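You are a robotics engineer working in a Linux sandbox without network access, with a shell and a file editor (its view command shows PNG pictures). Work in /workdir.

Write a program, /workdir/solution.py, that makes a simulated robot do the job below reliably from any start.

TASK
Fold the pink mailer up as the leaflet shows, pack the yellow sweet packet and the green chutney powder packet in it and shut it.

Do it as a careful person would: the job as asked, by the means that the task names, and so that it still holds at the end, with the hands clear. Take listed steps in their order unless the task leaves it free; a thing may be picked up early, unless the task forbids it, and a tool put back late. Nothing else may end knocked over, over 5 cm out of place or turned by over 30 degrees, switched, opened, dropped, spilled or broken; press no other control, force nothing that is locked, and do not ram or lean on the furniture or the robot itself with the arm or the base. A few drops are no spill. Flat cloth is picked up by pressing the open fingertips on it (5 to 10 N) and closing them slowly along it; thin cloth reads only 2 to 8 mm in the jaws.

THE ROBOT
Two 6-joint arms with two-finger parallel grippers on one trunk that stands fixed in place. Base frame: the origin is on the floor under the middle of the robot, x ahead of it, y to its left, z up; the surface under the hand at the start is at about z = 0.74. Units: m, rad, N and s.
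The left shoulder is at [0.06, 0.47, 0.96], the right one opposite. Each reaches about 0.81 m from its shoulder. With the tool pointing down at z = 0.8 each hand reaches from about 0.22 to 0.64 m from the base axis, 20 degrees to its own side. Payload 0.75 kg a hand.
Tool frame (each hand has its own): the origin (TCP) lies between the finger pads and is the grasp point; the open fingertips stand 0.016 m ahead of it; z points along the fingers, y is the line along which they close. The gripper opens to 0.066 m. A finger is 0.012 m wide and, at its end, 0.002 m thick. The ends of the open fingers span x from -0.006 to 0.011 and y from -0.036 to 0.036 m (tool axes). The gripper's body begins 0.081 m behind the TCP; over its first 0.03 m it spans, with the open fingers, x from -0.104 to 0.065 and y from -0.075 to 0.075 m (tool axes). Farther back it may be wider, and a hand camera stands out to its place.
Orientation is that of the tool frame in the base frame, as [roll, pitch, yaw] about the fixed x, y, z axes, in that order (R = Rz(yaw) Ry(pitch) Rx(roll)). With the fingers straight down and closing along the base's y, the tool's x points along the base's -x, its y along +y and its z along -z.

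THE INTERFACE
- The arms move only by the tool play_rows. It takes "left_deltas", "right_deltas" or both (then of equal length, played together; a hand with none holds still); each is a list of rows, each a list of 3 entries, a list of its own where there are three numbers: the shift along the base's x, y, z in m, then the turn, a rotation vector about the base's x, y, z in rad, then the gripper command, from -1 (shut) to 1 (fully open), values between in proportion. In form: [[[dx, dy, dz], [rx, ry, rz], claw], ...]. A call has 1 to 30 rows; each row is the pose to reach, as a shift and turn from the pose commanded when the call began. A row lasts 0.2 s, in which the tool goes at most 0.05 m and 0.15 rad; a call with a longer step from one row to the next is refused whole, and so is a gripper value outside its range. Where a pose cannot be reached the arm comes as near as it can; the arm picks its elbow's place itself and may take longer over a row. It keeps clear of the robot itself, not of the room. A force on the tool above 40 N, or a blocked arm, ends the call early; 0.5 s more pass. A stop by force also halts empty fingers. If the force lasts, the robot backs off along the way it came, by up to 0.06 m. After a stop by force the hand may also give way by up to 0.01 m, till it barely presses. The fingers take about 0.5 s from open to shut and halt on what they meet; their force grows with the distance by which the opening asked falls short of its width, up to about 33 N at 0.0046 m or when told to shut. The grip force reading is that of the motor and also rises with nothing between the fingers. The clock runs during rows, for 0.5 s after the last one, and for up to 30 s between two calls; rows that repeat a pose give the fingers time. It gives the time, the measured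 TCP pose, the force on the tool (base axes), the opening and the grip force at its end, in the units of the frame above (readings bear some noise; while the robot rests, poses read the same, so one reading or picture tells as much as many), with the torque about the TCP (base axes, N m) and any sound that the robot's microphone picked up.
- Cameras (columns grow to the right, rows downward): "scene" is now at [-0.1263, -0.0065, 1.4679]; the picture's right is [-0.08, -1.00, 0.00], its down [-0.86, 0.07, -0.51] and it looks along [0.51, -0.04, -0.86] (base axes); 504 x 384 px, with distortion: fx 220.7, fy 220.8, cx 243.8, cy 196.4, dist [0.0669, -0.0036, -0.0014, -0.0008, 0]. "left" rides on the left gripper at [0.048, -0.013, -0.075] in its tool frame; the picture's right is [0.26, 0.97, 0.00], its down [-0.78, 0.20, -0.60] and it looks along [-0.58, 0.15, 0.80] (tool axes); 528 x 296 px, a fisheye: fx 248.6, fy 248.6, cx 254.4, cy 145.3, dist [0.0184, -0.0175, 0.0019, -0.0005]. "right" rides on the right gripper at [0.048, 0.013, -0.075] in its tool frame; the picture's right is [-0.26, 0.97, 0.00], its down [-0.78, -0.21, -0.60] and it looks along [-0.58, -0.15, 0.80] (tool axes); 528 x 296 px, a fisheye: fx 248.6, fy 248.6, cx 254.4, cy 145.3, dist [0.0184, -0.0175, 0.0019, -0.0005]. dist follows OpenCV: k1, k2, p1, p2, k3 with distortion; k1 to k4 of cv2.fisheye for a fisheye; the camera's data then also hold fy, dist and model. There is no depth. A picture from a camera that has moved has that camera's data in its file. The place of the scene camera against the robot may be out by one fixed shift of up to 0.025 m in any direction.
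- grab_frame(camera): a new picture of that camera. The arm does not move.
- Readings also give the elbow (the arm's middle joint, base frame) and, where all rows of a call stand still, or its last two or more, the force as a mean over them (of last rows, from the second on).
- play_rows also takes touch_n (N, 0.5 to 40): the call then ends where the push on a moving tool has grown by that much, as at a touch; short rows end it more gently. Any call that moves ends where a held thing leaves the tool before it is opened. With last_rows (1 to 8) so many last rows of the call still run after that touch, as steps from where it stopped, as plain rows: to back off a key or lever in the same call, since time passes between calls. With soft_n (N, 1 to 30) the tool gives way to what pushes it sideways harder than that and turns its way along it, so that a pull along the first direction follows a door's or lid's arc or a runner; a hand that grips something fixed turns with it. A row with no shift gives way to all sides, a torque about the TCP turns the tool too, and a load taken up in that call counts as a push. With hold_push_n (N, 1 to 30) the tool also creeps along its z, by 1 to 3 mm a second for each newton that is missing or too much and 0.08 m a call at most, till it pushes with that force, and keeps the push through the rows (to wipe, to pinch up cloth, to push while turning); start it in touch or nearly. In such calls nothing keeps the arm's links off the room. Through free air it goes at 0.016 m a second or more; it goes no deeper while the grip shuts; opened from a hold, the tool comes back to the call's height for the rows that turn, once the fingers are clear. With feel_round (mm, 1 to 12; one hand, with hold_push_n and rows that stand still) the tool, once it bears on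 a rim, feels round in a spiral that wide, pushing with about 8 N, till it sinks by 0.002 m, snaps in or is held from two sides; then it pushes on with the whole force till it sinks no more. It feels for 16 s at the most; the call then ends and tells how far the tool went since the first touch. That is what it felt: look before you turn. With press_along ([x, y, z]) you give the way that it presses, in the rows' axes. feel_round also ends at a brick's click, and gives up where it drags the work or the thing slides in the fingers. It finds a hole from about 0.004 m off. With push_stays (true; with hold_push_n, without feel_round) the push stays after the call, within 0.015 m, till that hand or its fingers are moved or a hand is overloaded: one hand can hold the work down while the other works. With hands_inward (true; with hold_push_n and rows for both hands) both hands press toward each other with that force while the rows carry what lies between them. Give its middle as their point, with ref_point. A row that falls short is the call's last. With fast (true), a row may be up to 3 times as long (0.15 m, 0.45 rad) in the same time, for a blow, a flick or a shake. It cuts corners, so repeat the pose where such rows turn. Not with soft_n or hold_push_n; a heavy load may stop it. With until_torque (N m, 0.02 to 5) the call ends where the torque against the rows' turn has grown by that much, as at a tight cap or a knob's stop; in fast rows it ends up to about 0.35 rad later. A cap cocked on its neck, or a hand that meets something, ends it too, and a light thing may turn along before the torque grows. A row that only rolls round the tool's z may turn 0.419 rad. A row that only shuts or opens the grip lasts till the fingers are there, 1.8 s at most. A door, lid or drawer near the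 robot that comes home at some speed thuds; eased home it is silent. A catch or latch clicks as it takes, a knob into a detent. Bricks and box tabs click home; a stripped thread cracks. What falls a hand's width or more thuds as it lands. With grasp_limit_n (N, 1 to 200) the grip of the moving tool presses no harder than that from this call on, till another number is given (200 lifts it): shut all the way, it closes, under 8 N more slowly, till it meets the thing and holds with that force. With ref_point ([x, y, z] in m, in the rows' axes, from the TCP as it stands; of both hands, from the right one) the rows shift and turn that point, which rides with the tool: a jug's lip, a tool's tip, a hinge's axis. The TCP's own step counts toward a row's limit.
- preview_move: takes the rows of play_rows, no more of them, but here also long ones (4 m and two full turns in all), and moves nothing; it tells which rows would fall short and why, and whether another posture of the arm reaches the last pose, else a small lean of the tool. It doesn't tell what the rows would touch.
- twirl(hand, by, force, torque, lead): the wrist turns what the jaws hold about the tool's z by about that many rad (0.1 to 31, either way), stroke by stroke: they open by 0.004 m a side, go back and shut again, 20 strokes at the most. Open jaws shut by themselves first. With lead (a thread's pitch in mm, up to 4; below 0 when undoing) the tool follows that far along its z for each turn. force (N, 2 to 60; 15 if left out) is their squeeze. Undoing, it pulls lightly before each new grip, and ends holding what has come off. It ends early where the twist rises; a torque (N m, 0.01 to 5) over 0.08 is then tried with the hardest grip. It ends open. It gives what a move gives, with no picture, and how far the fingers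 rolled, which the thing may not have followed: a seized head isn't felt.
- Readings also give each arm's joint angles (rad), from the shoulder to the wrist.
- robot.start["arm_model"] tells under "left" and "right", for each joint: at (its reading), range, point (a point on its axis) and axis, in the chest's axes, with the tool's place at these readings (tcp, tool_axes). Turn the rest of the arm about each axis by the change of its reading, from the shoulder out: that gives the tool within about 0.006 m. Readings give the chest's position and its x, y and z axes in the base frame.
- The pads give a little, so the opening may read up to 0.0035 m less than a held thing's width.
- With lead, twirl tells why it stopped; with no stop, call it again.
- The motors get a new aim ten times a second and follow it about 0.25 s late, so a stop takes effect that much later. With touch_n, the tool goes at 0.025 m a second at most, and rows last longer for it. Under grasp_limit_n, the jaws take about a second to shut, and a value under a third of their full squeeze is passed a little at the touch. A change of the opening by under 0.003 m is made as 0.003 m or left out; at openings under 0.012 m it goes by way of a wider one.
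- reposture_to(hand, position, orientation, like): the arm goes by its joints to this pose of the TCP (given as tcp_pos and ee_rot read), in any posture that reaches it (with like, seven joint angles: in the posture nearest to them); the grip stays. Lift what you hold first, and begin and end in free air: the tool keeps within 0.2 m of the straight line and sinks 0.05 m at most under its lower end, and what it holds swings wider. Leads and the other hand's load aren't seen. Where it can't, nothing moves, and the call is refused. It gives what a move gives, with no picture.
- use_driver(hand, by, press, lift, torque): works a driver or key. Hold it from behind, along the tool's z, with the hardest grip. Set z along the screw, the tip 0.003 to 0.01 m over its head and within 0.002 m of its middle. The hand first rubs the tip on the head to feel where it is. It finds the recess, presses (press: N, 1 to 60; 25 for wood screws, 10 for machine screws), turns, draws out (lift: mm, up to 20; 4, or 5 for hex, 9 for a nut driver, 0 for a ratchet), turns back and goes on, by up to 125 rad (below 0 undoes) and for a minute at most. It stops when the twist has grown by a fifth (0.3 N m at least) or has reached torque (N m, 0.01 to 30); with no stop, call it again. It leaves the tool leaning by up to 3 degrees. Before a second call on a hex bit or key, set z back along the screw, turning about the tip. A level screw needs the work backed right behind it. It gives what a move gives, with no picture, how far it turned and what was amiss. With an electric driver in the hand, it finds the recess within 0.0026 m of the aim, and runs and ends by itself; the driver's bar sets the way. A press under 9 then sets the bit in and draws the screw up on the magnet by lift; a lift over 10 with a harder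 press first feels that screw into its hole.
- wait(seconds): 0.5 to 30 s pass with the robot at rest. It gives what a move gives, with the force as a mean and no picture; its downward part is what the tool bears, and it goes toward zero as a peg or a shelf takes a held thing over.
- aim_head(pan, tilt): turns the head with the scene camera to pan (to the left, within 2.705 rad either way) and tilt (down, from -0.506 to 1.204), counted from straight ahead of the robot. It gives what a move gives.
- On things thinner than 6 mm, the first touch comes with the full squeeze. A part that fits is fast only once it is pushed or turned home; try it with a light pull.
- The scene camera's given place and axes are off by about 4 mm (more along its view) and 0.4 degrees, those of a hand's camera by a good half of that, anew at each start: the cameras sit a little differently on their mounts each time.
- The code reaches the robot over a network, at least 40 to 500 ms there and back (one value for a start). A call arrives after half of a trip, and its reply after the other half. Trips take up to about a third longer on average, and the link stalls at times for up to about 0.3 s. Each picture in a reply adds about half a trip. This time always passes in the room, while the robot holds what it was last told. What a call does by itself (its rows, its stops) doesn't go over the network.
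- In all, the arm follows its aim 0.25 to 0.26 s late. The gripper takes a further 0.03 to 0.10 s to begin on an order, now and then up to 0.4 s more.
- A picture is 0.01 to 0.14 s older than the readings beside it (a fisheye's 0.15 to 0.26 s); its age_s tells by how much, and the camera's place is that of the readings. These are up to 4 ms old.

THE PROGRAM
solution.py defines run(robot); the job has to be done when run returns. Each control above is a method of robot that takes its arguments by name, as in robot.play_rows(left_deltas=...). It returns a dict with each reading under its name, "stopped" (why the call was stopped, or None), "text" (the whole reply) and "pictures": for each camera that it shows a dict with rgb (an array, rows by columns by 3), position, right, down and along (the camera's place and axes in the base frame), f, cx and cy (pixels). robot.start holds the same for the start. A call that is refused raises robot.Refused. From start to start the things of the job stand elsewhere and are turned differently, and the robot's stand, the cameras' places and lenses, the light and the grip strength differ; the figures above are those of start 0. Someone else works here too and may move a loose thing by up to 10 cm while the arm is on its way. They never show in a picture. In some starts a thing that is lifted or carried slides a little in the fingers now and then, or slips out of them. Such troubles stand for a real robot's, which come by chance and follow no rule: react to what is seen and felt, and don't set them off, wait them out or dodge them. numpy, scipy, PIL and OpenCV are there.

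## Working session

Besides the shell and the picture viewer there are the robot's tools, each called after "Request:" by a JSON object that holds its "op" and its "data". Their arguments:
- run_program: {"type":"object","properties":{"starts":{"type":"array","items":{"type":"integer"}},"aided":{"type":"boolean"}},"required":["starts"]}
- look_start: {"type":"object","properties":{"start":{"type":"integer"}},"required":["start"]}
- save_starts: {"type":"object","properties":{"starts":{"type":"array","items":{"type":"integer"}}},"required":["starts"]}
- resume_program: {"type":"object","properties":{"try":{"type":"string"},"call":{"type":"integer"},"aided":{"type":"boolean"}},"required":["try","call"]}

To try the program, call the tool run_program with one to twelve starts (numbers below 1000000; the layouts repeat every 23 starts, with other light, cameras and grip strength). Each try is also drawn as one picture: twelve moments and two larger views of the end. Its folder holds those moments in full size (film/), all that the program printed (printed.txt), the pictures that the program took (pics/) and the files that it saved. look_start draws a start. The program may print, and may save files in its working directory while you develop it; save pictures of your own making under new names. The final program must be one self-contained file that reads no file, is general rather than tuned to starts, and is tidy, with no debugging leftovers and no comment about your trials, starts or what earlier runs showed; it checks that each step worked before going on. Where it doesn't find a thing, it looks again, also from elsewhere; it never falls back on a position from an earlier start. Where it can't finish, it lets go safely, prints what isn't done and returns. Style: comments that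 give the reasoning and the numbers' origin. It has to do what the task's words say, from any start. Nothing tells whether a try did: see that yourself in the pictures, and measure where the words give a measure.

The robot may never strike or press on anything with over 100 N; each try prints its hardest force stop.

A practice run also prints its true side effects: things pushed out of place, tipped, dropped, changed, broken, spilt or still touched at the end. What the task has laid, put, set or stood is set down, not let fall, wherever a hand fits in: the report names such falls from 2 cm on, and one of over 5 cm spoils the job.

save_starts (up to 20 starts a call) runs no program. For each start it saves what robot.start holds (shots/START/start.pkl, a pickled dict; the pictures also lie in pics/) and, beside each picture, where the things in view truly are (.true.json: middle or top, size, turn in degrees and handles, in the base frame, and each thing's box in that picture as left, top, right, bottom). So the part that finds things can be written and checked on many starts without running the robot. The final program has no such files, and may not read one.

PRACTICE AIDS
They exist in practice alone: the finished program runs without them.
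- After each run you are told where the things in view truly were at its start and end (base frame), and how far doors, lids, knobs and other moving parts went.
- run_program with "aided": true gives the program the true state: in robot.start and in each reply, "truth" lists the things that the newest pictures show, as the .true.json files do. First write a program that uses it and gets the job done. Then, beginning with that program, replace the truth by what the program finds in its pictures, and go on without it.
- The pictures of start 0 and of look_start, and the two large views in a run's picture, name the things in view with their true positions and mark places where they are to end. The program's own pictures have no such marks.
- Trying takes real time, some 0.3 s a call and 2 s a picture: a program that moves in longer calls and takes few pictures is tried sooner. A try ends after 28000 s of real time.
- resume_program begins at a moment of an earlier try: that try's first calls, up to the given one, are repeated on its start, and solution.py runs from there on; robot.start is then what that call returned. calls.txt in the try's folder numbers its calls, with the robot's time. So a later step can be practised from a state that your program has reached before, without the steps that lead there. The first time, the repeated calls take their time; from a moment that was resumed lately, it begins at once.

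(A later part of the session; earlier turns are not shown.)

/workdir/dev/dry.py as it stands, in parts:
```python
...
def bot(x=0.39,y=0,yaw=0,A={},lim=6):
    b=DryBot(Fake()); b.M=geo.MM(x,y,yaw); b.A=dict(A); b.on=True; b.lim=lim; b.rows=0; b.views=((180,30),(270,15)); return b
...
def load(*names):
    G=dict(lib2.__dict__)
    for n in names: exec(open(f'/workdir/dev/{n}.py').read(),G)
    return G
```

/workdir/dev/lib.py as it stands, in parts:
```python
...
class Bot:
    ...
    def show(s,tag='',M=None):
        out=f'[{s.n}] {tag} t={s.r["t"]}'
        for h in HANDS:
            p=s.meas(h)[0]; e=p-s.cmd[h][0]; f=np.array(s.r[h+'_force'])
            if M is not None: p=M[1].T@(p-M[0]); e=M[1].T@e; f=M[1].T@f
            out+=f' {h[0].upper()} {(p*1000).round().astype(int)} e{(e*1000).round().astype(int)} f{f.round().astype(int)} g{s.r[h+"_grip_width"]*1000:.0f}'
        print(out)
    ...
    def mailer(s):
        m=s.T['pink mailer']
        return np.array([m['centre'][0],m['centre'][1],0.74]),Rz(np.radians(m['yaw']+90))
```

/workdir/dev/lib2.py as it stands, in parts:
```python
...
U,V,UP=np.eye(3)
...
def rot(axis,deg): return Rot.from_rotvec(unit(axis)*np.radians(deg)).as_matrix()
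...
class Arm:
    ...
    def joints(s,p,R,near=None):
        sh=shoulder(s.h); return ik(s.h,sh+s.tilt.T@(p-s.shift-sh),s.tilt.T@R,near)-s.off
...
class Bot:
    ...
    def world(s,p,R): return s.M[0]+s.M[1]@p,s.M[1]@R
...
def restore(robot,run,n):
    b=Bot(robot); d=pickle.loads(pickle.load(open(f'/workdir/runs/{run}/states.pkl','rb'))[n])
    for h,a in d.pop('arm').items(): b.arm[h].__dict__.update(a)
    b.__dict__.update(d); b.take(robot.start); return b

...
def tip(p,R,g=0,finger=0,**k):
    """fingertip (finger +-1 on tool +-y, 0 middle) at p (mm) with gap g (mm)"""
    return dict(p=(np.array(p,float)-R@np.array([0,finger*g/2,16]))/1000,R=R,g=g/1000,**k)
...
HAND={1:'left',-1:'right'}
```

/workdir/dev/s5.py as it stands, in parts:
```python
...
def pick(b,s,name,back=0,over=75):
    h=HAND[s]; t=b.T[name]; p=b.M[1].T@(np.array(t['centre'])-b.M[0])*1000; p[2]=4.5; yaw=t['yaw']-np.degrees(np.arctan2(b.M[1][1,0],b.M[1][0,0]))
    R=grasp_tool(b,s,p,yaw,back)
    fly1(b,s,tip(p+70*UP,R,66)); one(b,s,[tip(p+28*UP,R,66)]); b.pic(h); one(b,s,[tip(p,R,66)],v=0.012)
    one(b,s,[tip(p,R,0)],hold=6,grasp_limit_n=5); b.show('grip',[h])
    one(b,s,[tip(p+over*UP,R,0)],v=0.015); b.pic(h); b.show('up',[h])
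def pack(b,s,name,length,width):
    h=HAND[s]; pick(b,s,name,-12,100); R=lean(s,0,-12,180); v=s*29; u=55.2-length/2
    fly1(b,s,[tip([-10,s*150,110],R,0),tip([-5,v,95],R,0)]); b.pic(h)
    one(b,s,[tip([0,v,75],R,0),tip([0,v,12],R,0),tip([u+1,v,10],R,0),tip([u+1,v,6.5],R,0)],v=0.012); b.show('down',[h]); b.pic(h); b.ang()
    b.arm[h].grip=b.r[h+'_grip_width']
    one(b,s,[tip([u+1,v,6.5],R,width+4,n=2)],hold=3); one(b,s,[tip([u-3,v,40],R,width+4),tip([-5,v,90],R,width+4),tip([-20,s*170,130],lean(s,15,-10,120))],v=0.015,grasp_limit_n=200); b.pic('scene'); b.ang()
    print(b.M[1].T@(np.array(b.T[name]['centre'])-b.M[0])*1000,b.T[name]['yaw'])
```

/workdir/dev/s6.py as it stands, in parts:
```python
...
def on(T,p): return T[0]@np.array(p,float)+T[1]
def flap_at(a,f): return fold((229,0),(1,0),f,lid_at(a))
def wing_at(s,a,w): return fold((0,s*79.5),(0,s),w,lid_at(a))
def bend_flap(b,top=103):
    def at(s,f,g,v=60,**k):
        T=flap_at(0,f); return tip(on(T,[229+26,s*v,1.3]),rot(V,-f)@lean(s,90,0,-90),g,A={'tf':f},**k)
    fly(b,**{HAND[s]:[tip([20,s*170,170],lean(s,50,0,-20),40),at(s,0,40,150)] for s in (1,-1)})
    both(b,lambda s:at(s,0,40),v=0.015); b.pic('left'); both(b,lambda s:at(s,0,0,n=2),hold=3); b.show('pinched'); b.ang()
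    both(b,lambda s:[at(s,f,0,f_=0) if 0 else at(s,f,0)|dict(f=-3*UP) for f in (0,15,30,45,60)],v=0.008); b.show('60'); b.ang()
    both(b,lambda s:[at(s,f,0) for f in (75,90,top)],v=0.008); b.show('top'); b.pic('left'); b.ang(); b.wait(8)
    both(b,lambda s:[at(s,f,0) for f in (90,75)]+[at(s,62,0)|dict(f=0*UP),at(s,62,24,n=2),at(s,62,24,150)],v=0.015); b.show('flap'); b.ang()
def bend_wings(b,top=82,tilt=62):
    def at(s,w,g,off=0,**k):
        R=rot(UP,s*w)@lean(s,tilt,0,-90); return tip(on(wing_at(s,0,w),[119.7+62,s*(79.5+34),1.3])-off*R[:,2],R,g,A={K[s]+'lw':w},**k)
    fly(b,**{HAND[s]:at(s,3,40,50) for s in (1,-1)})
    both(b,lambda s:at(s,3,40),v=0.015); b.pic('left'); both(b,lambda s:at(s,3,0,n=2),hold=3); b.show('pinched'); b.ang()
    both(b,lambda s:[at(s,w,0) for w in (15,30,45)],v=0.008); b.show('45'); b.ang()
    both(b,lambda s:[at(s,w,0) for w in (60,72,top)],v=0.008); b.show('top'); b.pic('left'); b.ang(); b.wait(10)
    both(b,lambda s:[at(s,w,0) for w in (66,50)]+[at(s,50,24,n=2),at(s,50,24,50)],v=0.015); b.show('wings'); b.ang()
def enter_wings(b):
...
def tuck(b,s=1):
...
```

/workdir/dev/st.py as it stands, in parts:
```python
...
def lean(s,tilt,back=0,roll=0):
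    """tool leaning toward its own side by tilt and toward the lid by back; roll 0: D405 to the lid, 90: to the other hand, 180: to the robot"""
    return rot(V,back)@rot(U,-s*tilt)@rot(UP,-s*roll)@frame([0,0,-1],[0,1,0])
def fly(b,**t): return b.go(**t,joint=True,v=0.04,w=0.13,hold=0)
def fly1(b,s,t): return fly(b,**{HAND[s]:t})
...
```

```bash
cd /workdir; cat dev/s5.py dev/s6.py dev/geo.py dev/dry.py dev/p2.py
```

```text
def grasp_tool(b,s,p,yaw,back=0):
    """tool over p (mm) closing across a packet whose long axis has this yaw (deg, mailer frame)"""
    a=b.arm[HAND[s]]; Rs=[rot(UP,yaw+k)@lean(s,0,back,180) for k in (0,180)]
    return min(Rs,key=lambda R:abs(a.joints(*b.world(np.array(p)/1000,R))[5]))
def pick(b,s,name,back=0,over=75):
    h=HAND[s]; t=b.T[name]; p=b.M[1].T@(np.array(t['centre'])-b.M[0])*1000; p[2]=4.5; yaw=t['yaw']-np.degrees(np.arctan2(b.M[1][1,0],b.M[1][0,0]))
    R=grasp_tool(b,s,p,yaw,back)
    fly1(b,s,tip(p+70*UP,R,66)); one(b,s,[tip(p+28*UP,R,66)]); b.pic(h); one(b,s,[tip(p,R,66)],v=0.012)
    one(b,s,[tip(p,R,0)],hold=6,grasp_limit_n=5); b.show('grip',[h])
    one(b,s,[tip(p+over*UP,R,0)],v=0.015); b.pic(h); b.show('up',[h])
def pack(b,s,name,length,width):
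    h=HAND[s]; pick(b,s,name,-12,100); R=lean(s,0,-12,180); v=s*29; u=55.2-length/2
    fly1(b,s,[tip([-10,s*150,110],R,0),tip([-5,v,95],R,0)]); b.pic(h)
    one(b,s,[tip([0,v,75],R,0),tip([0,v,12],R,0),tip([u+1,v,10],R,0),tip([u+1,v,6.5],R,0)],v=0.012); b.show('down',[h]); b.pic(h); b.ang()
    b.arm[h].grip=b.r[h+'_grip_width']
    one(b,s,[tip([u+1,v,6.5],R,width+4,n=2)],hold=3); one(b,s,[tip([u-3,v,40],R,width+4),tip([-5,v,90],R,width+4),tip([-20,s*170,130],lean(s,15,-10,120))],v=0.015,grasp_limit_n=200); b.pic('scene'); b.ang()
    print(b.M[1].T@(np.array(b.T[name]['centre'])-b.M[0])*1000,b.T[name]['yaw'])
def lid_at(a): return fold((119.7,0),(1,0),a,fold((56.5,0),(1,0),90))
def on(T,p): return T[0]@np.array(p,float)+T[1]
def flap_at(a,f): return fold((229,0),(1,0),f,lid_at(a))
def wing_at(s,a,w): return fold((0,s*79.5),(0,s),w,lid_at(a))
def bend_flap(b,top=103):
    def at(s,f,g,v=60,**k):
        T=flap_at(0,f); return tip(on(T,[229+26,s*v,1.3]),rot(V,-f)@lean(s,90,0,-90),g,A={'tf':f},**k)
    fly(b,**{HAND[s]:[tip([20,s*170,170],lean(s,50,0,-20),40),at(s,0,40,150)] for s in (1,-1)})
    both(b,lambda s:at(s,0,40),v=0.015); b.pic('left'); both(b,lambda s:at(s,0,0,n=2),hold=3); b.show('pinched'); b.ang()
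    both(b,lambda s:[at(s,f,0,f_=0) if 0 else at(s,f,0)|dict(f=-3*UP) for f in (0,15,30,45,60)],v=0.008); b.show('60'); b.ang()
    both(b,lambda s:[at(s,f,0) for f in (75,90,top)],v=0.008); b.show('top'); b.pic('left'); b.ang(); b.wait(8)
    both(b,lambda s:[at(s,f,0) for f in (90,75)]+[at(s,62,0)|dict(f=0*UP),at(s,62,24,n=2),at(s,62,24,150)],v=0.015); b.show('flap'); b.ang()
def bend_wings(b,top=82,tilt=62):
    def at(s,w,g,off=0,**k):
        R=rot(UP,s*w)@lean(s,tilt,0,-90); return tip(on(wing_at(s,0,w),[119.7+62,s*(79.5+34),1.3])-off*R[:,2],R,g,A={K[s]+'lw':w},**k)
    fly(b,**{HAND[s]:at(s,3,40,50) for s in (1,-1)})
    both(b,lambda s:at(s,3,40),v=0.015); b.pic('left'); both(b,lambda s:at(s,3,0,n=2),hold=3); b.show('pinched'); b.ang()
    both(b,lambda s:[at(s,w,0) for w in (15,30,45)],v=0.008); b.show('45'); b.ang()
    both(b,lambda s:[at(s,w,0) for w in (60,72,top)],v=0.008); b.show('top'); b.pic('left'); b.ang(); b.wait(10)
    both(b,lambda s:[at(s,w,0) for w in (66,50)]+[at(s,50,24,n=2),at(s,50,24,50)],v=0.015); b.show('wings'); b.ang()
def enter_wings(b):
    def at(s,a,w,up=0,off=0,flap=66):
        p=on(wing_at(s,0,w),[119.7+76+up,s*(79.5+40),-off]); T=lid_at(a); T0=lid_at(0); Q=T[0]@T0[0].T
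        return tip(Q@(p-T0[1])+T[1],rot(V,-a*0.6)@lean(s,48,0,0),66,s,A={K[s]+'lw':max(w,48),'l':a,'tf':flap})
    fly(b,**{HAND[s]:[at(s,0,40,60,30,58),at(s,0,44,16,10,58)] for s in (1,-1)})
    both(b,lambda s:[at(s,0,w,14,flap=58) for w in (48,62,76,90,102)],v=0.008); b.show('squeezed'); b.pic('left'); b.ang()
    both(b,lambda s:[at(s,0,102,2),at(s,6,102,-2),at(s,14,102,-2)],v=0.006); b.show('14'); b.ang()
    both(b,lambda s:[at(s,a,102,-2) for a in (22,30)],v=0.006); b.show('30'); b.pic('left'); b.ang()
    both(b,lambda s:[at(s,40,94,0),at(s,50,86,0)],v=0.008); b.show('50'); b.pic('left'); b.ang(); b.wait(8)
    both(b,lambda s:[at(s,40,80,4,4),at(s,28,80,25,15)|dict(A={K[s]+'lw':88,'l':30,'tf':58})],v=0.015); b.show('entered'); b.pic('scene'); b.ang()
def tuck(b,s=1):
    h=HAND[s]; RS=stylus(-s,28,55,90); v=s*12
    def at(a,f,r=40,back=None,g=66,off=0,**k):
        p=on(flap_at(a,f),[229+r,v,-off]); q=on(lid_at(a),[119.7+58,v,0])-p
        if back is None: back=np.degrees(np.arctan2(q[2],q[0])); g=np.hypot(q[0],q[2])
        return tip(p,rot(V,-back)@lean(s,15,0,-90),g,s,A={'l':a,'tf':f},**k)
    fly(b,**{h:at(30,58,40,0,off=25),HAND[-s]:[tip([90,-s*110,130],lean(-s,45,0,60),0),tip([85,-s*30,60],RS,0)]})
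    one(b,-s,[tip([70,0,46],RS,0),tip([60.5,0,46],RS,0)],v=0.008); b.show('stop'); b.ang()
    one(b,s,[at(30,58,40,0),at(35,72,40,0),at(40,86,40,0)],v=0.008); b.show('86'); b.ang()
    one(b,s,[at(45,100,40,0),at(50,112,38,5,f_=0) if 0 else at(50,112,38,5)|dict(f=3*U)],v=0.006); b.show('112'); b.pic(h); b.ang()
    one(b,s,[at(56,115,36),at(62,114,33)],v=0.005); b.show('62'); b.pic(h); b.ang()
    one(b,s,[at(68,111,30),at(73,106,24)],v=0.005); b.show('73'); b.pic(h); b.ang()
    def down(a,**k):
        q=on(lid_at(a),[119.7+58,v,0]); p=np.array([-64,v,73]); d=q-p
        return tip(q,rot(V,-np.degrees(np.arctan2(d[2],d[0])))@lean(s,15,0,-90),min(66,np.linalg.norm(d)),-s,A={'l':a,'tf':90+(90-a)*0.7},**k)
    b.go(**{h:[down(76,f=-2*UP),down(83,f=-3*UP),down(91,f=-4*UP)],HAND[-s]:[tip([80,-s*10,50],RS,0)]},v=0.005); b.show('shut'); b.pic(h); b.ang(); b.wait(12); b.ang()
    b.go(**{h:[down(91,f=0*UP),tip([-30,s*150,150],lean(s,15,0,-45),66)],HAND[-s]:[tip([85,-s*30,60],RS,0),tip([80,-s*170,140],lean(-s,35,0,60),0)]}); b.pic('scene'); b.ang(); b.wait(5); b.ang()
import numpy as np, cv2
from scipy.spatial import ConvexHull
from lib2 import *
def rect(u0,u1,v0,v1): return [(u0,v0),(u1,v0),(u1,v1),(u0,v1)]
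PAN={'base':(None,None,None,rect(-56.5,56.5,-90.8,90.8)),
 'fw':('base',(-56.5,0),(-1,0),rect(-118.5,-56.5,-87.4,87.4)),'bw':('base',(56.5,0),(1,0),rect(56.5,119.7,-87.4,87.4)),
 'l':('bw',(119.7,0),(1,0),rect(119.7,229,-79.5,79.5)),'tf':('l',(229,0),(1,0),[(229,-75),(267,-74.5),(279,-69),(285.5,-57),(285.5,57),(279,69),(267,74.5),(229,75)])}
for k,s in (('l',1),('r',-1)):
    m=lambda P:[(u,v*s) for u,v in P]
    PAN[k+'fe']=('fw',(0,87.4*s),(0,s),m([(-59.5,87.4),(-117.5,87.4),(-117.5,112),(-102.5,137.5),(-61,137.5)]))
    PAN[k+'be']=('bw',(0,87.4*s),(0,s),m([(59.5,87.4),(117.5,87.4),(117,112),(102,137.5),(61,137.5)]))
    PAN[k+'ow']=('base',(0,90.8*s),(0,s),m(rect(-58,58,90.8,153.8))); PAN[k+'wt']=(k+'ow',(0,153.8*s),(0,s),m(rect(-56,56,153.8,160.6)))
    PAN[k+'iw']=(k+'wt',(0,160.6*s),(0,s),m([(-53.8,160.6),(53.8,160.6),(52.3,220.3),(39,223),(-39,223),(-52.3,220.3)]))
    PAN[k+'lw']=('l',(0,79.5*s),(0,s),m([(121.5,79.5),(127,98),(137,112),(150,123.5),(167,131),(185,133.5),(203,132.5),(222,79.5)]))
def card(A):
    T={}; out={}
    for k,(par,h,d,P) in PAN.items():
        if par is None: T[k]=(np.eye(3),np.zeros(3))
        else:
            R=rot(np.cross([*d,0],UP),A.get(k,0)); h3=np.array([*h,1.3]); R0,t0=T[par]; T[k]=(R0@R,R0@(h3-R@h3)+t0)
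        out[k]=np.c_[np.array(P),np.full(len(P),1.3)]@T[k][0].T+T[k][1]
    return out
def dense(P,step=4):
    c=P.mean(0); Q=[]
    for a,b in zip(P,np.roll(P,-1,0)):
        n=int(np.linalg.norm(b-a)/step*1.5)+1; e=a+(b-a)*np.arange(n)[:,None]/n; m=int(np.linalg.norm(e-c,axis=1).max()/step)+1
        Q.append((e[None]+(c-e)[None]*(np.arange(m)/m)[:,None,None]).reshape(-1,3))
    return np.vstack(Q)
def box(x,y,z): return np.array([[a,b,c] for a in x for b in y for c in z],float)
def hand(h,g):
    H={}
    for s,n in ((1,'f+'),(-1,'f-')):
        H[n]=np.array([[x*sx+1,s*(g/2+y),z] for z,x,ys in ((16,6,(0,2)),(-25,20,(4,20)),(-45,29,(6,24)),(-55,26,(7,25)),(-81,22,(7,25))) for y in ys for sx in (1,-1)])
    H['rail']=box((-25,20),(-75,75),(-105,-81)); y=-13*SIDE[h]; H['cam']=box((20,64),(y-10,y+10),(-97,-74))
    H['mot']=box((-40,22),(-25,25),(-165,-105)); H['d405']=np.array([[x,y,z] for x,z in ((-104,-97),(-66,-112),(-114,-122),(-78,-139),(-40,-134),(-40,-118)) for y in (-24,24)],float)
    H['wr']=box((-35,35),(-35,35),(-228,-165)); return H
def solids(h,p,R,g,M):
    S={k:P@R.T+p*1000 for k,P in hand(h,g*1000).items()}
    pw,Rw=M[0]+M[1]@p,M[1]@R; q=ik(h,pw,Rw); A=Rz(-SIDE[h]*q[0]); R4=A@Ry(q[1]+q[2]); el=shoulder(h)+A@Ry(q[1])@[0.0595,0,0.3]
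    S['arm']=((box((-25,25),(-30,30),(0,300))/1000@R4.T+el)-M[0])@M[1]*1000
    return S,q
def sd(P,Q):
    E=ConvexHull(P).equations; return (Q@E[:,:3].T+E[:,3]).max(1).min()
def edges(P):
    Q=[]
    for t in ConvexHull(P).simplices:
        for i in range(3): Q.append(P[t[i]]+(P[t[i-1]]-P[t[i]])*np.linspace(0,1,12)[:,None])
    return np.vstack(Q)
def check(A,poses,M,lim=8,tag=''):
    """poses: hand -> (p,R,g)"""
    C={k:dense(P) for k,P in card(A).items()}; S={}; out=tag
    for h,(p,R,g) in poses.items():
        S[h],q=solids(h,p,R,g,M); d=np.linalg.norm(M[0]+M[1]@(p-0.1997*R[:,2])-shoulder(h))
        out+=f' | {h[0].upper()} d{d*1000:.0f} q{np.round(q,1).tolist()}'.replace(', ',',')
        for k,P in S[h].items():
            for n,Q in C.items():
                s=sd(P,Q)-1.3
                if s<lim: out+=f' {k}/{n}:{s:.0f}'
            if P[:,2].min()<lim: out+=f' {k}/tab:{P[:,2].min():.0f}'
            W=edges(P)/1000@M[1].T+M[0]; s=np.maximum(W[:,0]-0.18,W[:,2]-0.833).min()*1000
            if s<20 and k!='arm': out+=f' {k}/PLAT:{s:.0f}'
    if len(S)==2:
        best=min((min(sd(P,edges(Q)),sd(Q,edges(P))),k,n) for k,P in S['left'].items() for n,Q in S['right'].items()); out+=f' | LR {best[1]}/{best[2]}:{best[0]:.0f}'
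    print(out)
def draw(A,poses,M,views=((180,30),(270,15)),size=330,sc=0.62,c0=(0,0,95),tag=''):
    F=[]
    def tri(P,col,n=3):
        if n==0 or np.linalg.norm(P-np.roll(P,1,0),axis=1).max()<25: F.append((P,col)); return
        m=(P+np.roll(P,-1,0))/2
        for t in ([P[0],m[0],m[2]],[P[1],m[1],m[0]],[P[2],m[2],m[1]],m): tri(np.array(t),col,n-1)
    for i,(k,P) in enumerate(card(A).items()):
        for a,b in zip(P,np.roll(P,-1,0)): tri(np.array([a,b,P.mean(0)]),np.array([200,150,255])-[0,0,0] if i%2 else np.array([220,170,250]))
    for h,(p,R,g) in poses.items():
        for k,P in solids(h,p,R,g,M)[0].items():
            for t in ConvexHull(P).simplices: tri(P[t],np.array([230,150,90] if h=='left' else [110,200,110])*(0.7 if k in('cam','d405') else 1),2)
    P=np.array([f[0] for f in F]); col=np.array([f[1] for f in F]); n=np.cross(P[:,1]-P[:,0],P[:,2]-P[:,0]); n/=np.linalg.norm(n,axis=1)[:,None]+1e-9
    col=col*(0.5+0.5*abs(n@unit([0.5,0.3,0.8])))[:,None]; T=[]
    for az,el in views:
        az,el=np.radians([az,el]); e=np.array([np.cos(az)*np.cos(el),np.sin(az)*np.cos(el),np.sin(el)]); r=np.array([-np.sin(az),np.cos(az),0]); u=np.cross(e,r)
        im=np.full((size,size,3),255,np.uint8); X=np.stack([(P-c0)@r,-(P-c0)@u],2)*sc+size/2
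        for i in np.argsort((P@e).mean(1)): cv2.fillConvexPoly(im,np.round(X[i]*8).astype(np.int32),col[i].tolist(),shift=3)
        cv2.putText(im,tag,(3,14),0,0.45,(0,0,0),1); T.append(im)
    return np.vstack(T)
def MM(x,y=0,yaw=0): return np.array([x,y,0.74]),Rz(np.radians(yaw))
def P3(t,g=0): return t['p'],t['R'],t.get('g',g)
_C={}
def clear(As,h,t,M,others=(),skip=('base','tab'),reach=0.58):
    """least clearance (mm) of hand pose t against card states As, table, platform, other hand poses; joint margins in mm-like units"""
    p,R,g=P3(t); S,q=solids(h,p,R,g,M); out=[]
    key=repr(As)
    if key not in _C: _C[key]={k:np.vstack([dense(card(A)[k],6) for A in As]) for k in PAN}
    C=_C[key]
    for k,P in S.items():
        E=ConvexHull(P).equations; lo,hi=P.min(0)-40,P.max(0)+40
        for n,Q in C.items():
            if k[0]=='f' and n in skip: continue
            Q=Q[((Q>lo)&(Q<hi)).all(1)]
            if len(Q): out.append(((Q@E[:,:3].T+E[:,3]).max(1).min()-1.3,k+'/'+n))
        if not(k[0]=='f' and 'tab' in skip): out.append((P[:,2].min()-3,k+'/tab'))
        if k!='arm':
            W=np.vstack([P,(P[:,None]+P[None]).reshape(-1,3)/2])/1000@M[1].T+M[0]; out.append((np.maximum(W[:,0]-0.18,W[:,2]-0.833).min()*1000-5,k+'/PLAT'))
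    for ho,to in others:
        So=solids(ho,*P3(to),M)[0]; Q=np.vstack([np.vstack([P,(P[:,None]+P[None]).reshape(-1,3)/2]) for P in So.values()])
        for k,P in S.items(): out.append((sd(P,Q)-15,k+'/OTHER'))
    d=np.linalg.norm(M[0]+M[1]@(p-0.1997*R[:,2])-shoulder(h))
    out+=[((reach-d)*1000+10,'reach'),((2.95-abs(q[5]))*50,'q7'),((q[4]-0.15)*70,'q6'),((3.0-abs(q[3]))*50,'q5')]
    return min(out)
def search(f,x0,sig,n=400,seed=0):
    rg=np.random.default_rng(seed); x=np.array(x0,float); best=f(x); sig=np.array(sig,float)
    for i in range(n):
        y=x+rg.normal(size=len(x))*sig*rg.choice([0.2,0.5,1,2]); v=f(y)
        if v[0]>best[0]: x,best=y,v
    print(x.round(),best); return x
import sys,re; sys.path.insert(0,'/workdir/dev')
import lib2, geo, numpy as np, cv2
from lib2 import *
class Fake:
    def __init__(s):
        s.start=pickle.load(open('/workdir/shots/3/start.pkl','rb'))
class DryBot(Bot):
    def take(s,r):
        if r: Bot.take(s,r)
    def sync(s,h,p,R): a=s.arm[h]; a.q=a.goal=ik(h,p,R); a.cmd=(p,R)
    def send(s,orders,**opt):
        for h,L in orders.items(): a=s.arm[h]; a.q=a.goal.copy(); a.grip=L[-1][1]; s.rows+=len(L)/len(orders)
        return True
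    def pic(s,c): pass
    def wait(s,t): pass
    def ang(s): pass
    def mailer(s): pass
    def settle(s,*a,**k): pass
    def show(s,tag='',*a,**k):
        if s.on: print('--',tag); IM.append(geo.draw(s.A,s.last,s.M,tag=tag,views=s.views))
IM=[]
def hook(b,ts,gs,quiet=False):
    for t in ts: b.A.update(t.get('A',{}))
    b.last={h:(*b.aim(h),gs.get(h,b.arm[h].grip)) for h in HANDS}
    if not b.on: return
    import io,contextlib; o=io.StringIO()
    with contextlib.redirect_stdout(o): geo.check(b.A,b.last,b.M,lim=b.lim)
    parts=o.getvalue().strip().split('|'); out=''
    for p in parts[1:]:
        p=p.strip()
        if p.startswith('LR'): out+=' '+p if int(p.split(':')[1])<25 else ''; continue
        h='left' if p[0]=='L' else 'right'; w=[x for x in p.split()[3:] if not (x[0]=='f' and int(x.split(':')[1])>=-3 and 'PLAT' not in x)]
        q=b.arm[h].goal; odd=h in gs and (int(p.split()[1][1:])>575 or q[4]<0.4 or q[4]>2.1 or abs(q[5])>2.9 or abs(q[3])>2.9)
        if odd or w: out+=f' {p[0]}{(b.aim(h)[0]*1000).round().astype(int)}'.replace('  ',' ')+(f' {p.split()[1]} q5={q[3]:.1f} q6={q[4]:.1f} q7={q[5]:.1f}' if odd else '')+' '+' '.join(w)
    if out: print('~' if quiet else '',out)
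lib2.DRY=hook
def bot(x=0.39,y=0,yaw=0,A={},lim=6):
    b=DryBot(Fake()); b.M=geo.MM(x,y,yaw); b.A=dict(A); b.on=True; b.lim=lim; b.rows=0; b.views=((180,30),(270,15)); return b
def save(cols=5):
    T=IM+[IM[0]*0]*(-len(IM)%cols); cv2.imwrite('/workdir/v/a.png',np.vstack([np.hstack(T[i:i+cols]) for i in range(0,len(T),cols)]))
def load(*names):
    G=dict(lib2.__dict__)
    for n in names: exec(open(f'/workdir/dev/{n}.py').read(),G)
    return G
from dry import *
G=load('st','s1','s2','s3','s4','s5','s6'); b=bot(0.385,A={'bw':90,'fw':90,'llw':6}|{k+n:90 for k in 'lr' for n in ('fe','be','ow','wt','iw')}); 
for s in (1,-1): b.sync(G['HAND'][s],*b.world(np.array([-0.03,s*0.13,0.145]),G['lean'](s,15,-15,30)))
b.T['yellow sweet packet']={'centre':[0.539,0.218,0.751],'yaw':-156}; b.T['green chutney powder packet']={'centre':[0.551,-0.204,0.751],'yaw':-39}
G['pack'](b,1,'yellow sweet packet',95,52); G['pack'](b,-1,'green chutney powder packet',85,48)
G['bend_flap'](b); G['bend_wings'](b); G['enter_wings'](b); G['tuck'](b); IM[:]=[IM[i] for i in (2,8,12,14,17,21,22,23,24)]; save(5)
```

```bash
cd /workdir; ls runs | tail -20; ls runs/045_start3; cd dev; time python3 p2.py
```

```text
027_start30
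027_start57
028_start3
029_start3
030_start3
031_start3
032_start3
033_start3
034_start3
035_start3
036_start3
037_start3
038_start3
039_start3
040_start3
041_start3
042_start3
043_start3
044_start3
045_start3
calls.txt
film.png
log.pkl
printed.txt
solution.py
states.pkl
~  L[ 60 144 127] f-/llw:-9 rail/tf:4
-- grip
  L[157 219 120] d578 q5=0.2 q6=1.6 q7=0.8 
-- up
~  L[ 65 162 125] d405/tf:-9
  L[ 5 29 26] cam/l:2
  L[ 5 29 22] cam/l:2
-- down
  L[ 5 29 22] cam/l:2
  L[ 1 29 56] cam/l:5
[154. 218.  11.] -156
~  R[ 66 -137 129] f+/rlw:-9 rail/tf:2
  R[ 169 -206  90] d581 q5=0.2 q6=1.5 q7=1.1 
  R[ 169 -206  48] d578 q5=0.2 q6=1.4 q7=1.1 
  R[ 169 -206  20] d577 q5=0.2 q6=1.4 q7=1.1 
  R[ 169 -206  20] d577 q5=0.2 q6=1.4 q7=1.1 
-- grip
  R[ 169 -206 120] d585 q5=0.2 q6=1.6 q7=1.1 
-- up
~  R[ 70 -154 125] d405/tf:-9
~  R[ 30 -149 126] rail/tf:2
  R[ 10 -29 26] cam/l:-2
  R[ 10 -29 22] cam/l:-2
-- down
  R[ 10 -29 22] cam/l:-2
  R[ 6 -29 56] cam/l:1
[ 166. -204.   11.] -39
-- pinched
-- 60
  L[ 31 76 174] f+/llw:-4
  L[ 31 76 168] f+/llw:-6 R[ 31 -76 168] f-/rlw:-5
-- top
  L[ 31 76 174] f+/llw:-4
-- flap
-- pinched
  L[ 22 114 134] d322 q5=-3.1 q6=0.5 q7=-0.0  R[ 22 -114 134] d322 q5=-3.1 q6=0.5 q7=-0.0 
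-- 45
-- top
-- wings
-- squeezed
-- 14
  L[-25 62 142] d369 q5=1.7 q6=0.4 q7=-0.8  R[-25 -62 142] d369 q5=1.7 q6=0.4 q7=-0.8 
-- 30
  L[-37 68 129] d346 q5=2.1 q6=0.4 q7=-1.4  R[-37 -68 129] d346 q5=2.1 q6=0.4 q7=-1.4 
-- 50
  L[-39 81 133] d336 q5=2.1 q6=0.4 q7=-1.3  R[-39 -81 133] d336 q5=2.1 q6=0.4 q7=-1.3 
-- entered
~  L[-40 48 189] f+/tf:-5
-- stop
-- 86
-- 112
-- 62
-- 73
  R[ 86 -22 59] d577 q5=1.0 q6=1.3 q7=-1.9 
  R[ 86 -22 59] d577 q5=1.0 q6=1.3 q7=-1.9 
  R[ 86 -22 59] d577 q5=1.0 q6=1.3 q7=-1.9 
-- shut
real	0m48.238s
user	0m40.859s
sys	0m0.775s
```

View /workdir/v/a.png

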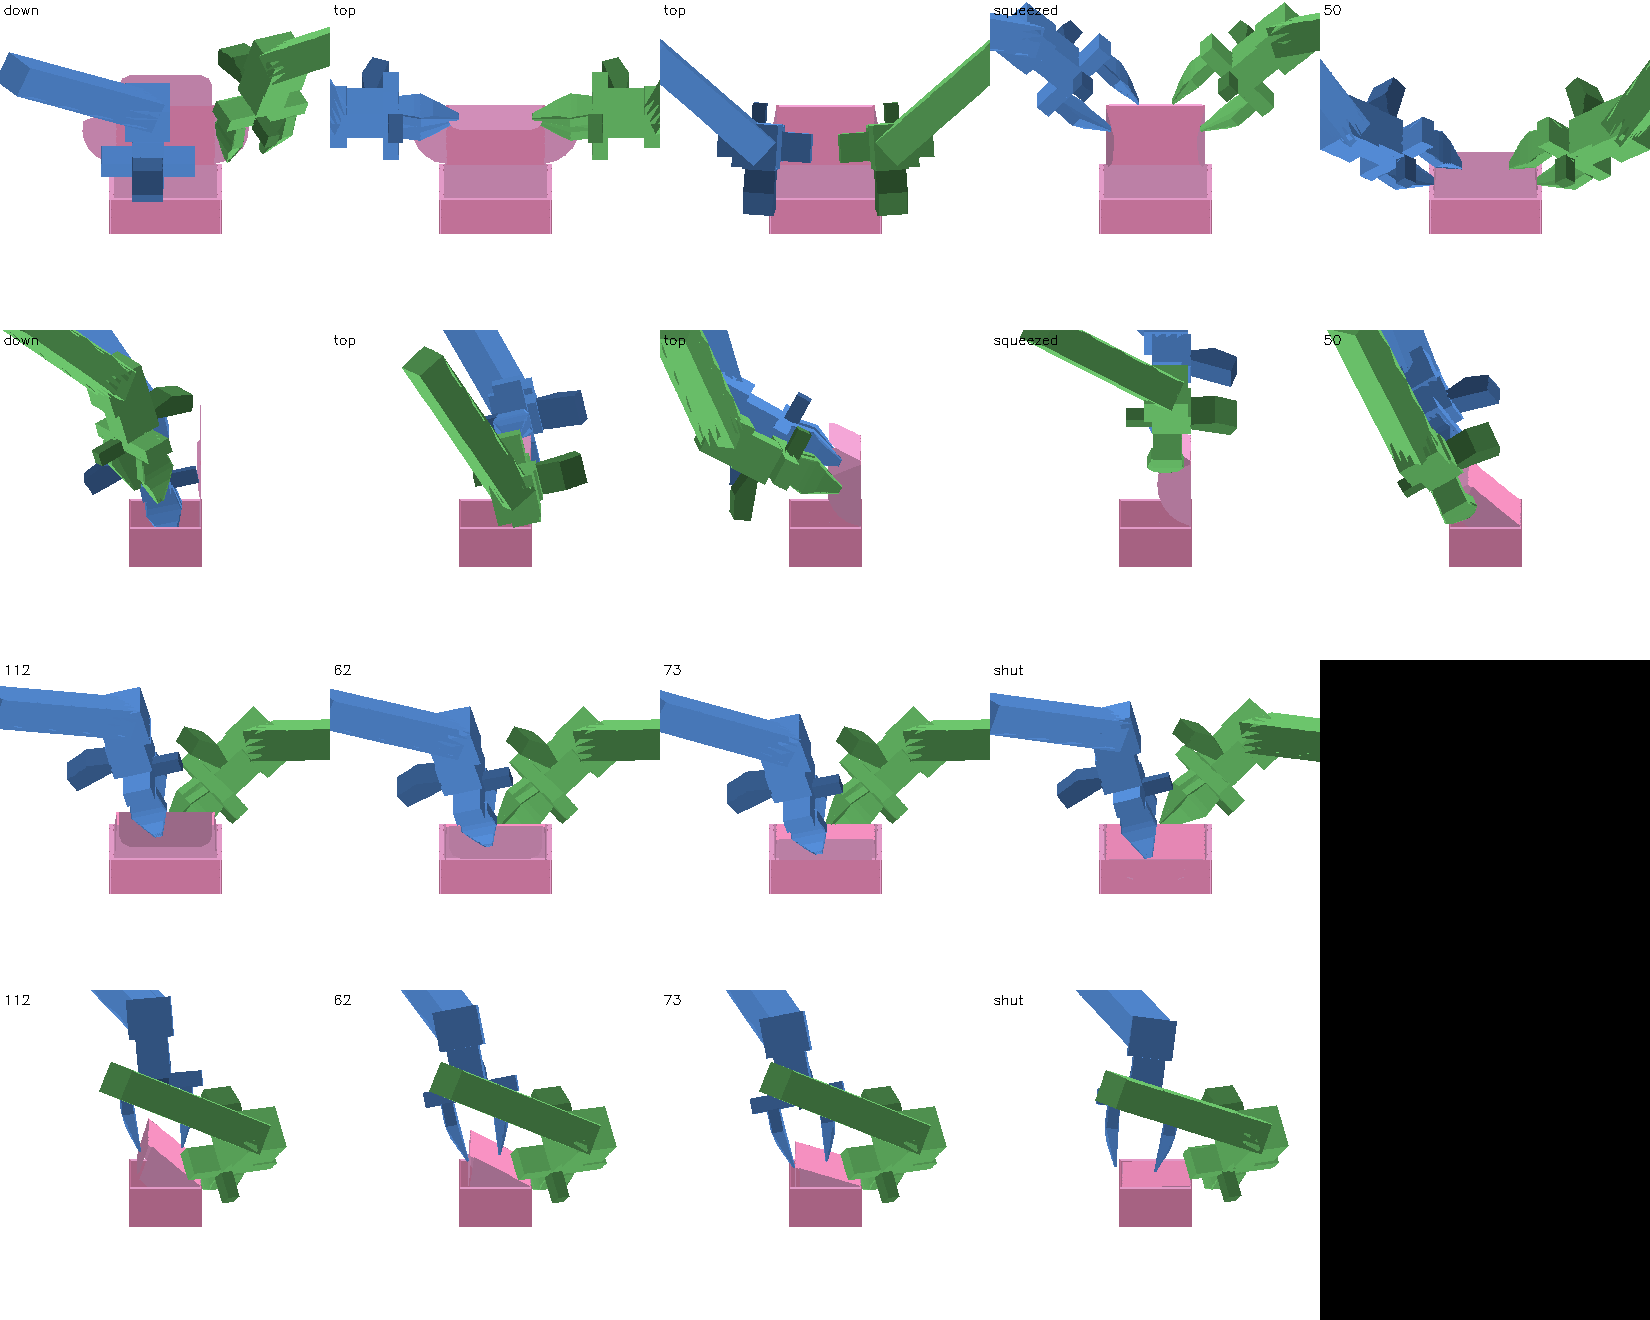

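```bash
cd /workdir/dev; cat > p6.py <<'E'
from dry import *
G=load('st','s1','s2','s3','s4','s5','s6'); b=bot(0.385); globals().update(G)
print([ (j['range']) for j in b.robot.start['arm_model']['left']['joints']] if 'joints' in b.robot.start['arm_model']['left'] else b.robot.start['arm_model']['left'])
s=1
def q(t): return b.arm['left'].joints(*b.world(t['p'],t['R'])).round(2)
for f in (0,30,60,90,103): print('flap',f,q(tip(on(flap_at(0,f),[229+35,s*60,1.3]),rot(V,-f)@lean(s,90,0,-90),0)))
print('flap out',q(tip(on(flap_at(0,0),[229+35,s*150,1.3]),lean(s,90,0,-90),0)),q(tip(on(flap_at(0,62),[229+35,s*150,1.3]),rot(V,-62)@lean(s,90,0,-90),0)))
for tilt in (30,40,50,62):
  for w in (3,20,45,65,82):
    R=rot(UP,s*w)@lean(s,tilt,0,-90); print(tilt,w,q(tip(on(wing_at(s,0,w),[119.7+62,s*(79.5+34),1.3]),R,0)))
E
python3 p6.py
```

```text
{'at': [0.76149, 0.35133, 0.0, 1.40394, 0.00052, 1.41023, 0.75608], 'range': [[-3.05433, 3.05433], [-1.81514, 1.22173], [0.0, 0.0], [0.03491, 3.10669], [-3.05433, 3.05433], [-1.8326, 2.19911], [-3.05433, 3.05433]], 'point': [[0.06, 0.47, -0.048], [0.06, 0.47, 0.0], [0.06, 0.47, 0.0], [0.1752, 0.3602, 0.2612], [0.3175, 0.2245, 0.2245], [0.3887, 0.1567, 0.2062], [0.3868, 0.1584, 0.1015]], 'axis': [[0.0, 0.0, -1.0], [0.6899, 0.7239, 0.0], [0.0, 0.0, 0.0], [0.6899, 0.7239, 0.0], [-0.7116, 0.6782, 0.1834], [0.6899, 0.7239, -0.0005], [0.0177, -0.0161, 0.9997]], 'slides': [False, False, False, False, False, False, False], 'tcp': [0.3852, 0.1599, 0.0065], 'tool_axes': [[-0.9998, 0.0042, 0.0169], [0.0045, 0.9999, 0.016], [-0.0169, 0.0161, -0.9997]]}
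flap 0 [0.47 0.63 1.77 1.93 1.26 0.69]
flap 30 [0.49 0.6  1.84 1.96 1.26 0.12]
flap 60 [ 0.51  0.61  1.88  1.99  1.28 -0.47]
flap 90 [ 0.51  0.65  1.9   2.01  1.29 -1.04]
flap 103 [ 0.51  0.67  1.89  2.01  1.3  -1.28]
flap out [0.27 0.56 1.91 1.78 1.41 0.65] [ 0.29  0.55  2.04  1.82  1.42 -0.54]
30 3 [0.59 0.47 1.62 0.58 0.81 1.85]
30 20 [0.66 0.39 1.75 0.49 0.6  2.23]
30 45 [ 0.8   0.34  1.83 -0.02  0.45 -3.11]
30 65 [ 0.92  0.37  1.78 -0.45  0.56 -2.33]
30 82 [ 0.99  0.45  1.65 -0.58  0.77 -1.92]
40 3 [0.53 0.46 1.72 0.9  0.76 1.54]
40 20 [0.62 0.36 1.89 0.94 0.47 1.77]
40 45 [ 0.8   0.3   1.98 -0.07  0.16 -3.06]
40 65 [ 0.95  0.34  1.91 -0.93  0.41 -1.84]
40 82 [ 1.05  0.43  1.77 -0.92  0.69 -1.58]
50 3 [0.48 0.47 1.81 1.23 0.78 1.21]
50 20 [0.58 0.37 2.   1.54 0.48 1.16]
50 45 [ 0.8   0.3   2.11 -3.04  0.14 -0.09]
50 65 [ 0.99  0.35  2.03 -1.63  0.42 -1.13]
50 82 [ 1.1   0.45  1.85 -1.28  0.71 -1.2 ]
62 3 [0.42 0.53 1.87 1.55 0.9  0.87]
62 20 [0.53 0.42 2.09 2.02 0.67 0.65]
62 45 [ 0.81  0.35  2.22 -3.11  0.51 -0.02]
62 65 [ 1.03  0.4   2.12 -2.16  0.63 -0.58]
62 82 [ 1.15  0.5   1.93 -1.63  0.85 -0.83]
```

```bash
cd /workdir/dev; python3 - <<'E'
import re
s=open('s6.py').read()
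s=s.replace("[229+26,s*v,1.3]","[229+35,s*v,1.3]").replace("def at(s,f,g,v=60,**k)","def at(s,f,g,v=59,**k)")
s=s.replace("def bend_wings(b,top=82,tilt=62)","def bend_wings(b,top=82,tilt=31)").replace("R=rot(UP,s*w)@lean(s,tilt,0,-90); return tip(on(wing_at(s,0,w),[119.7+62,s*(79.5+34),1.3])","R=rot(UP,s*w)@lean(s,tilt,0,90); return tip(on(wing_at(s,0,w),[119.7+58,s*(79.5+40),1.3])")
s=s.replace("fly(b,**{HAND[s]:at(s,3,40,50) for s in (1,-1)})","fly(b,**{HAND[s]:[tip([20,s*200,170],lean(s,50,0,0),40),at(s,3,40,60)] for s in (1,-1)})")
s=s.replace("fly(b,**{h:at(30,58,40,0,off=25),","fly(b,**{h:[tip([-50,s*90,200],lean(s,30,-10,-45),66),at(30,58,40,0,off=40)],")
open('s6.py','w').write(s)
s=open('s5.py').read()
s=s.replace("h=HAND[s]; pick(b,s,name,-12,100); R=lean(s,0,-12,180)","h=HAND[s]; fly1(b,s,tip([-20,s*240,110],lean(s,5,-10,120),66)); pick(b,s,name,-15,80); R=lean(s,0,-17,180)")
s=s.replace("fly1(b,s,[tip([-10,s*150,110],R,0),","fly1(b,s,[tip([70,s*245,90],R,0),tip([-25,s*220,100],R,0),")
open('s5.py','w').write(s)
E
python3 p2.py
```

```text
  L[158 220 90] d581 q5=0.2 q6=1.6 q7=0.8 
  L[158 220 48] d578 q5=0.2 q6=1.5 q7=0.8 
  L[158 220 20] d578 q5=0.2 q6=1.4 q7=0.8 
  L[158 220 20] d578 q5=0.2 q6=1.4 q7=0.8 
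-- grip
  L[158 220 100] d582 q5=0.2 q6=1.6 q7=0.8 
-- up
-- down
[154. 218.  11.] -156
  R[ 169 -207  90] d586 q5=0.2 q6=1.5 q7=1.1 
  R[ 169 -207  48] d583 q5=0.2 q6=1.5 q7=1.0 
  R[ 169 -207  20] d582 q5=0.2 q6=1.4 q7=1.0 
  R[ 169 -207  20] d582 q5=0.2 q6=1.4 q7=1.0 
-- grip
  R[ 169 -207 100] d587 q5=0.2 q6=1.6 q7=1.1 
-- up
  R[ 9 -29 25] cam/l:5
  R[ 9 -29 22] cam/l:5
-- down
  R[ 9 -29 22] cam/l:5
[ 166. -204.   11.] -39
-- pinched
-- 60
-- top
-- flap
-- pinched
  L[ 22 114 136] d404 q5=-0.0 q6=0.4 q7=0.0  R[ 22 -114 136] d404 q5=-0.0 q6=0.4 q7=0.0 
-- 45
-- top
-- wings
-- squeezed
-- 14
  L[-25 62 142] d369 q5=1.7 q6=0.4 q7=-0.8  R[-25 -62 142] d369 q5=1.7 q6=0.4 q7=-0.8 
-- 30
  L[-37 68 129] d346 q5=2.1 q6=0.4 q7=-1.4  R[-37 -68 129] d346 q5=2.1 q6=0.4 q7=-1.4 
-- 50
  L[-39 81 133] d336 q5=2.1 q6=0.4 q7=-1.3  R[-39 -81 133] d336 q5=2.1 q6=0.4 q7=-1.3 
-- entered
-- stop
-- 86
-- 112
-- 62
-- 73
  R[ 86 -22 59] d577 q5=1.0 q6=1.3 q7=-1.9 
  R[ 86 -22 59] d577 q5=1.0 q6=1.3 q7=-1.9 
  R[ 86 -22 59] d577 q5=1.0 q6=1.3 q7=-1.9 
-- shut
```

```bash
cd /workdir; sed -i 's/pick(b,s,name,-15,80)/pick(b,s,name,-13,70)/' dev/s5.py; cat > dev/r.py <<'E'
def run(robot):
    b=restore(robot,'045_start3',220); b.mailer()
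    b.T['yellow sweet packet']={'centre':[0.539,0.218,0.751],'yaw':-156}; b.T['green chutney powder packet']={'centre':[0.551,-0.204,0.751],'yaw':-39}
    pack(b,1,'yellow sweet packet',95,52); pack(b,-1,'green chutney powder packet',85,48); b.mailer(); b.show('packed')
    bend_flap(b); b.mailer(); bend_wings(b); b.mailer(); enter_wings(b); b.mailer(); tuck(b)
E
./mk lib2 st s1 s2 s3 s4 s5 s6 r
```

```text
(no output)
```

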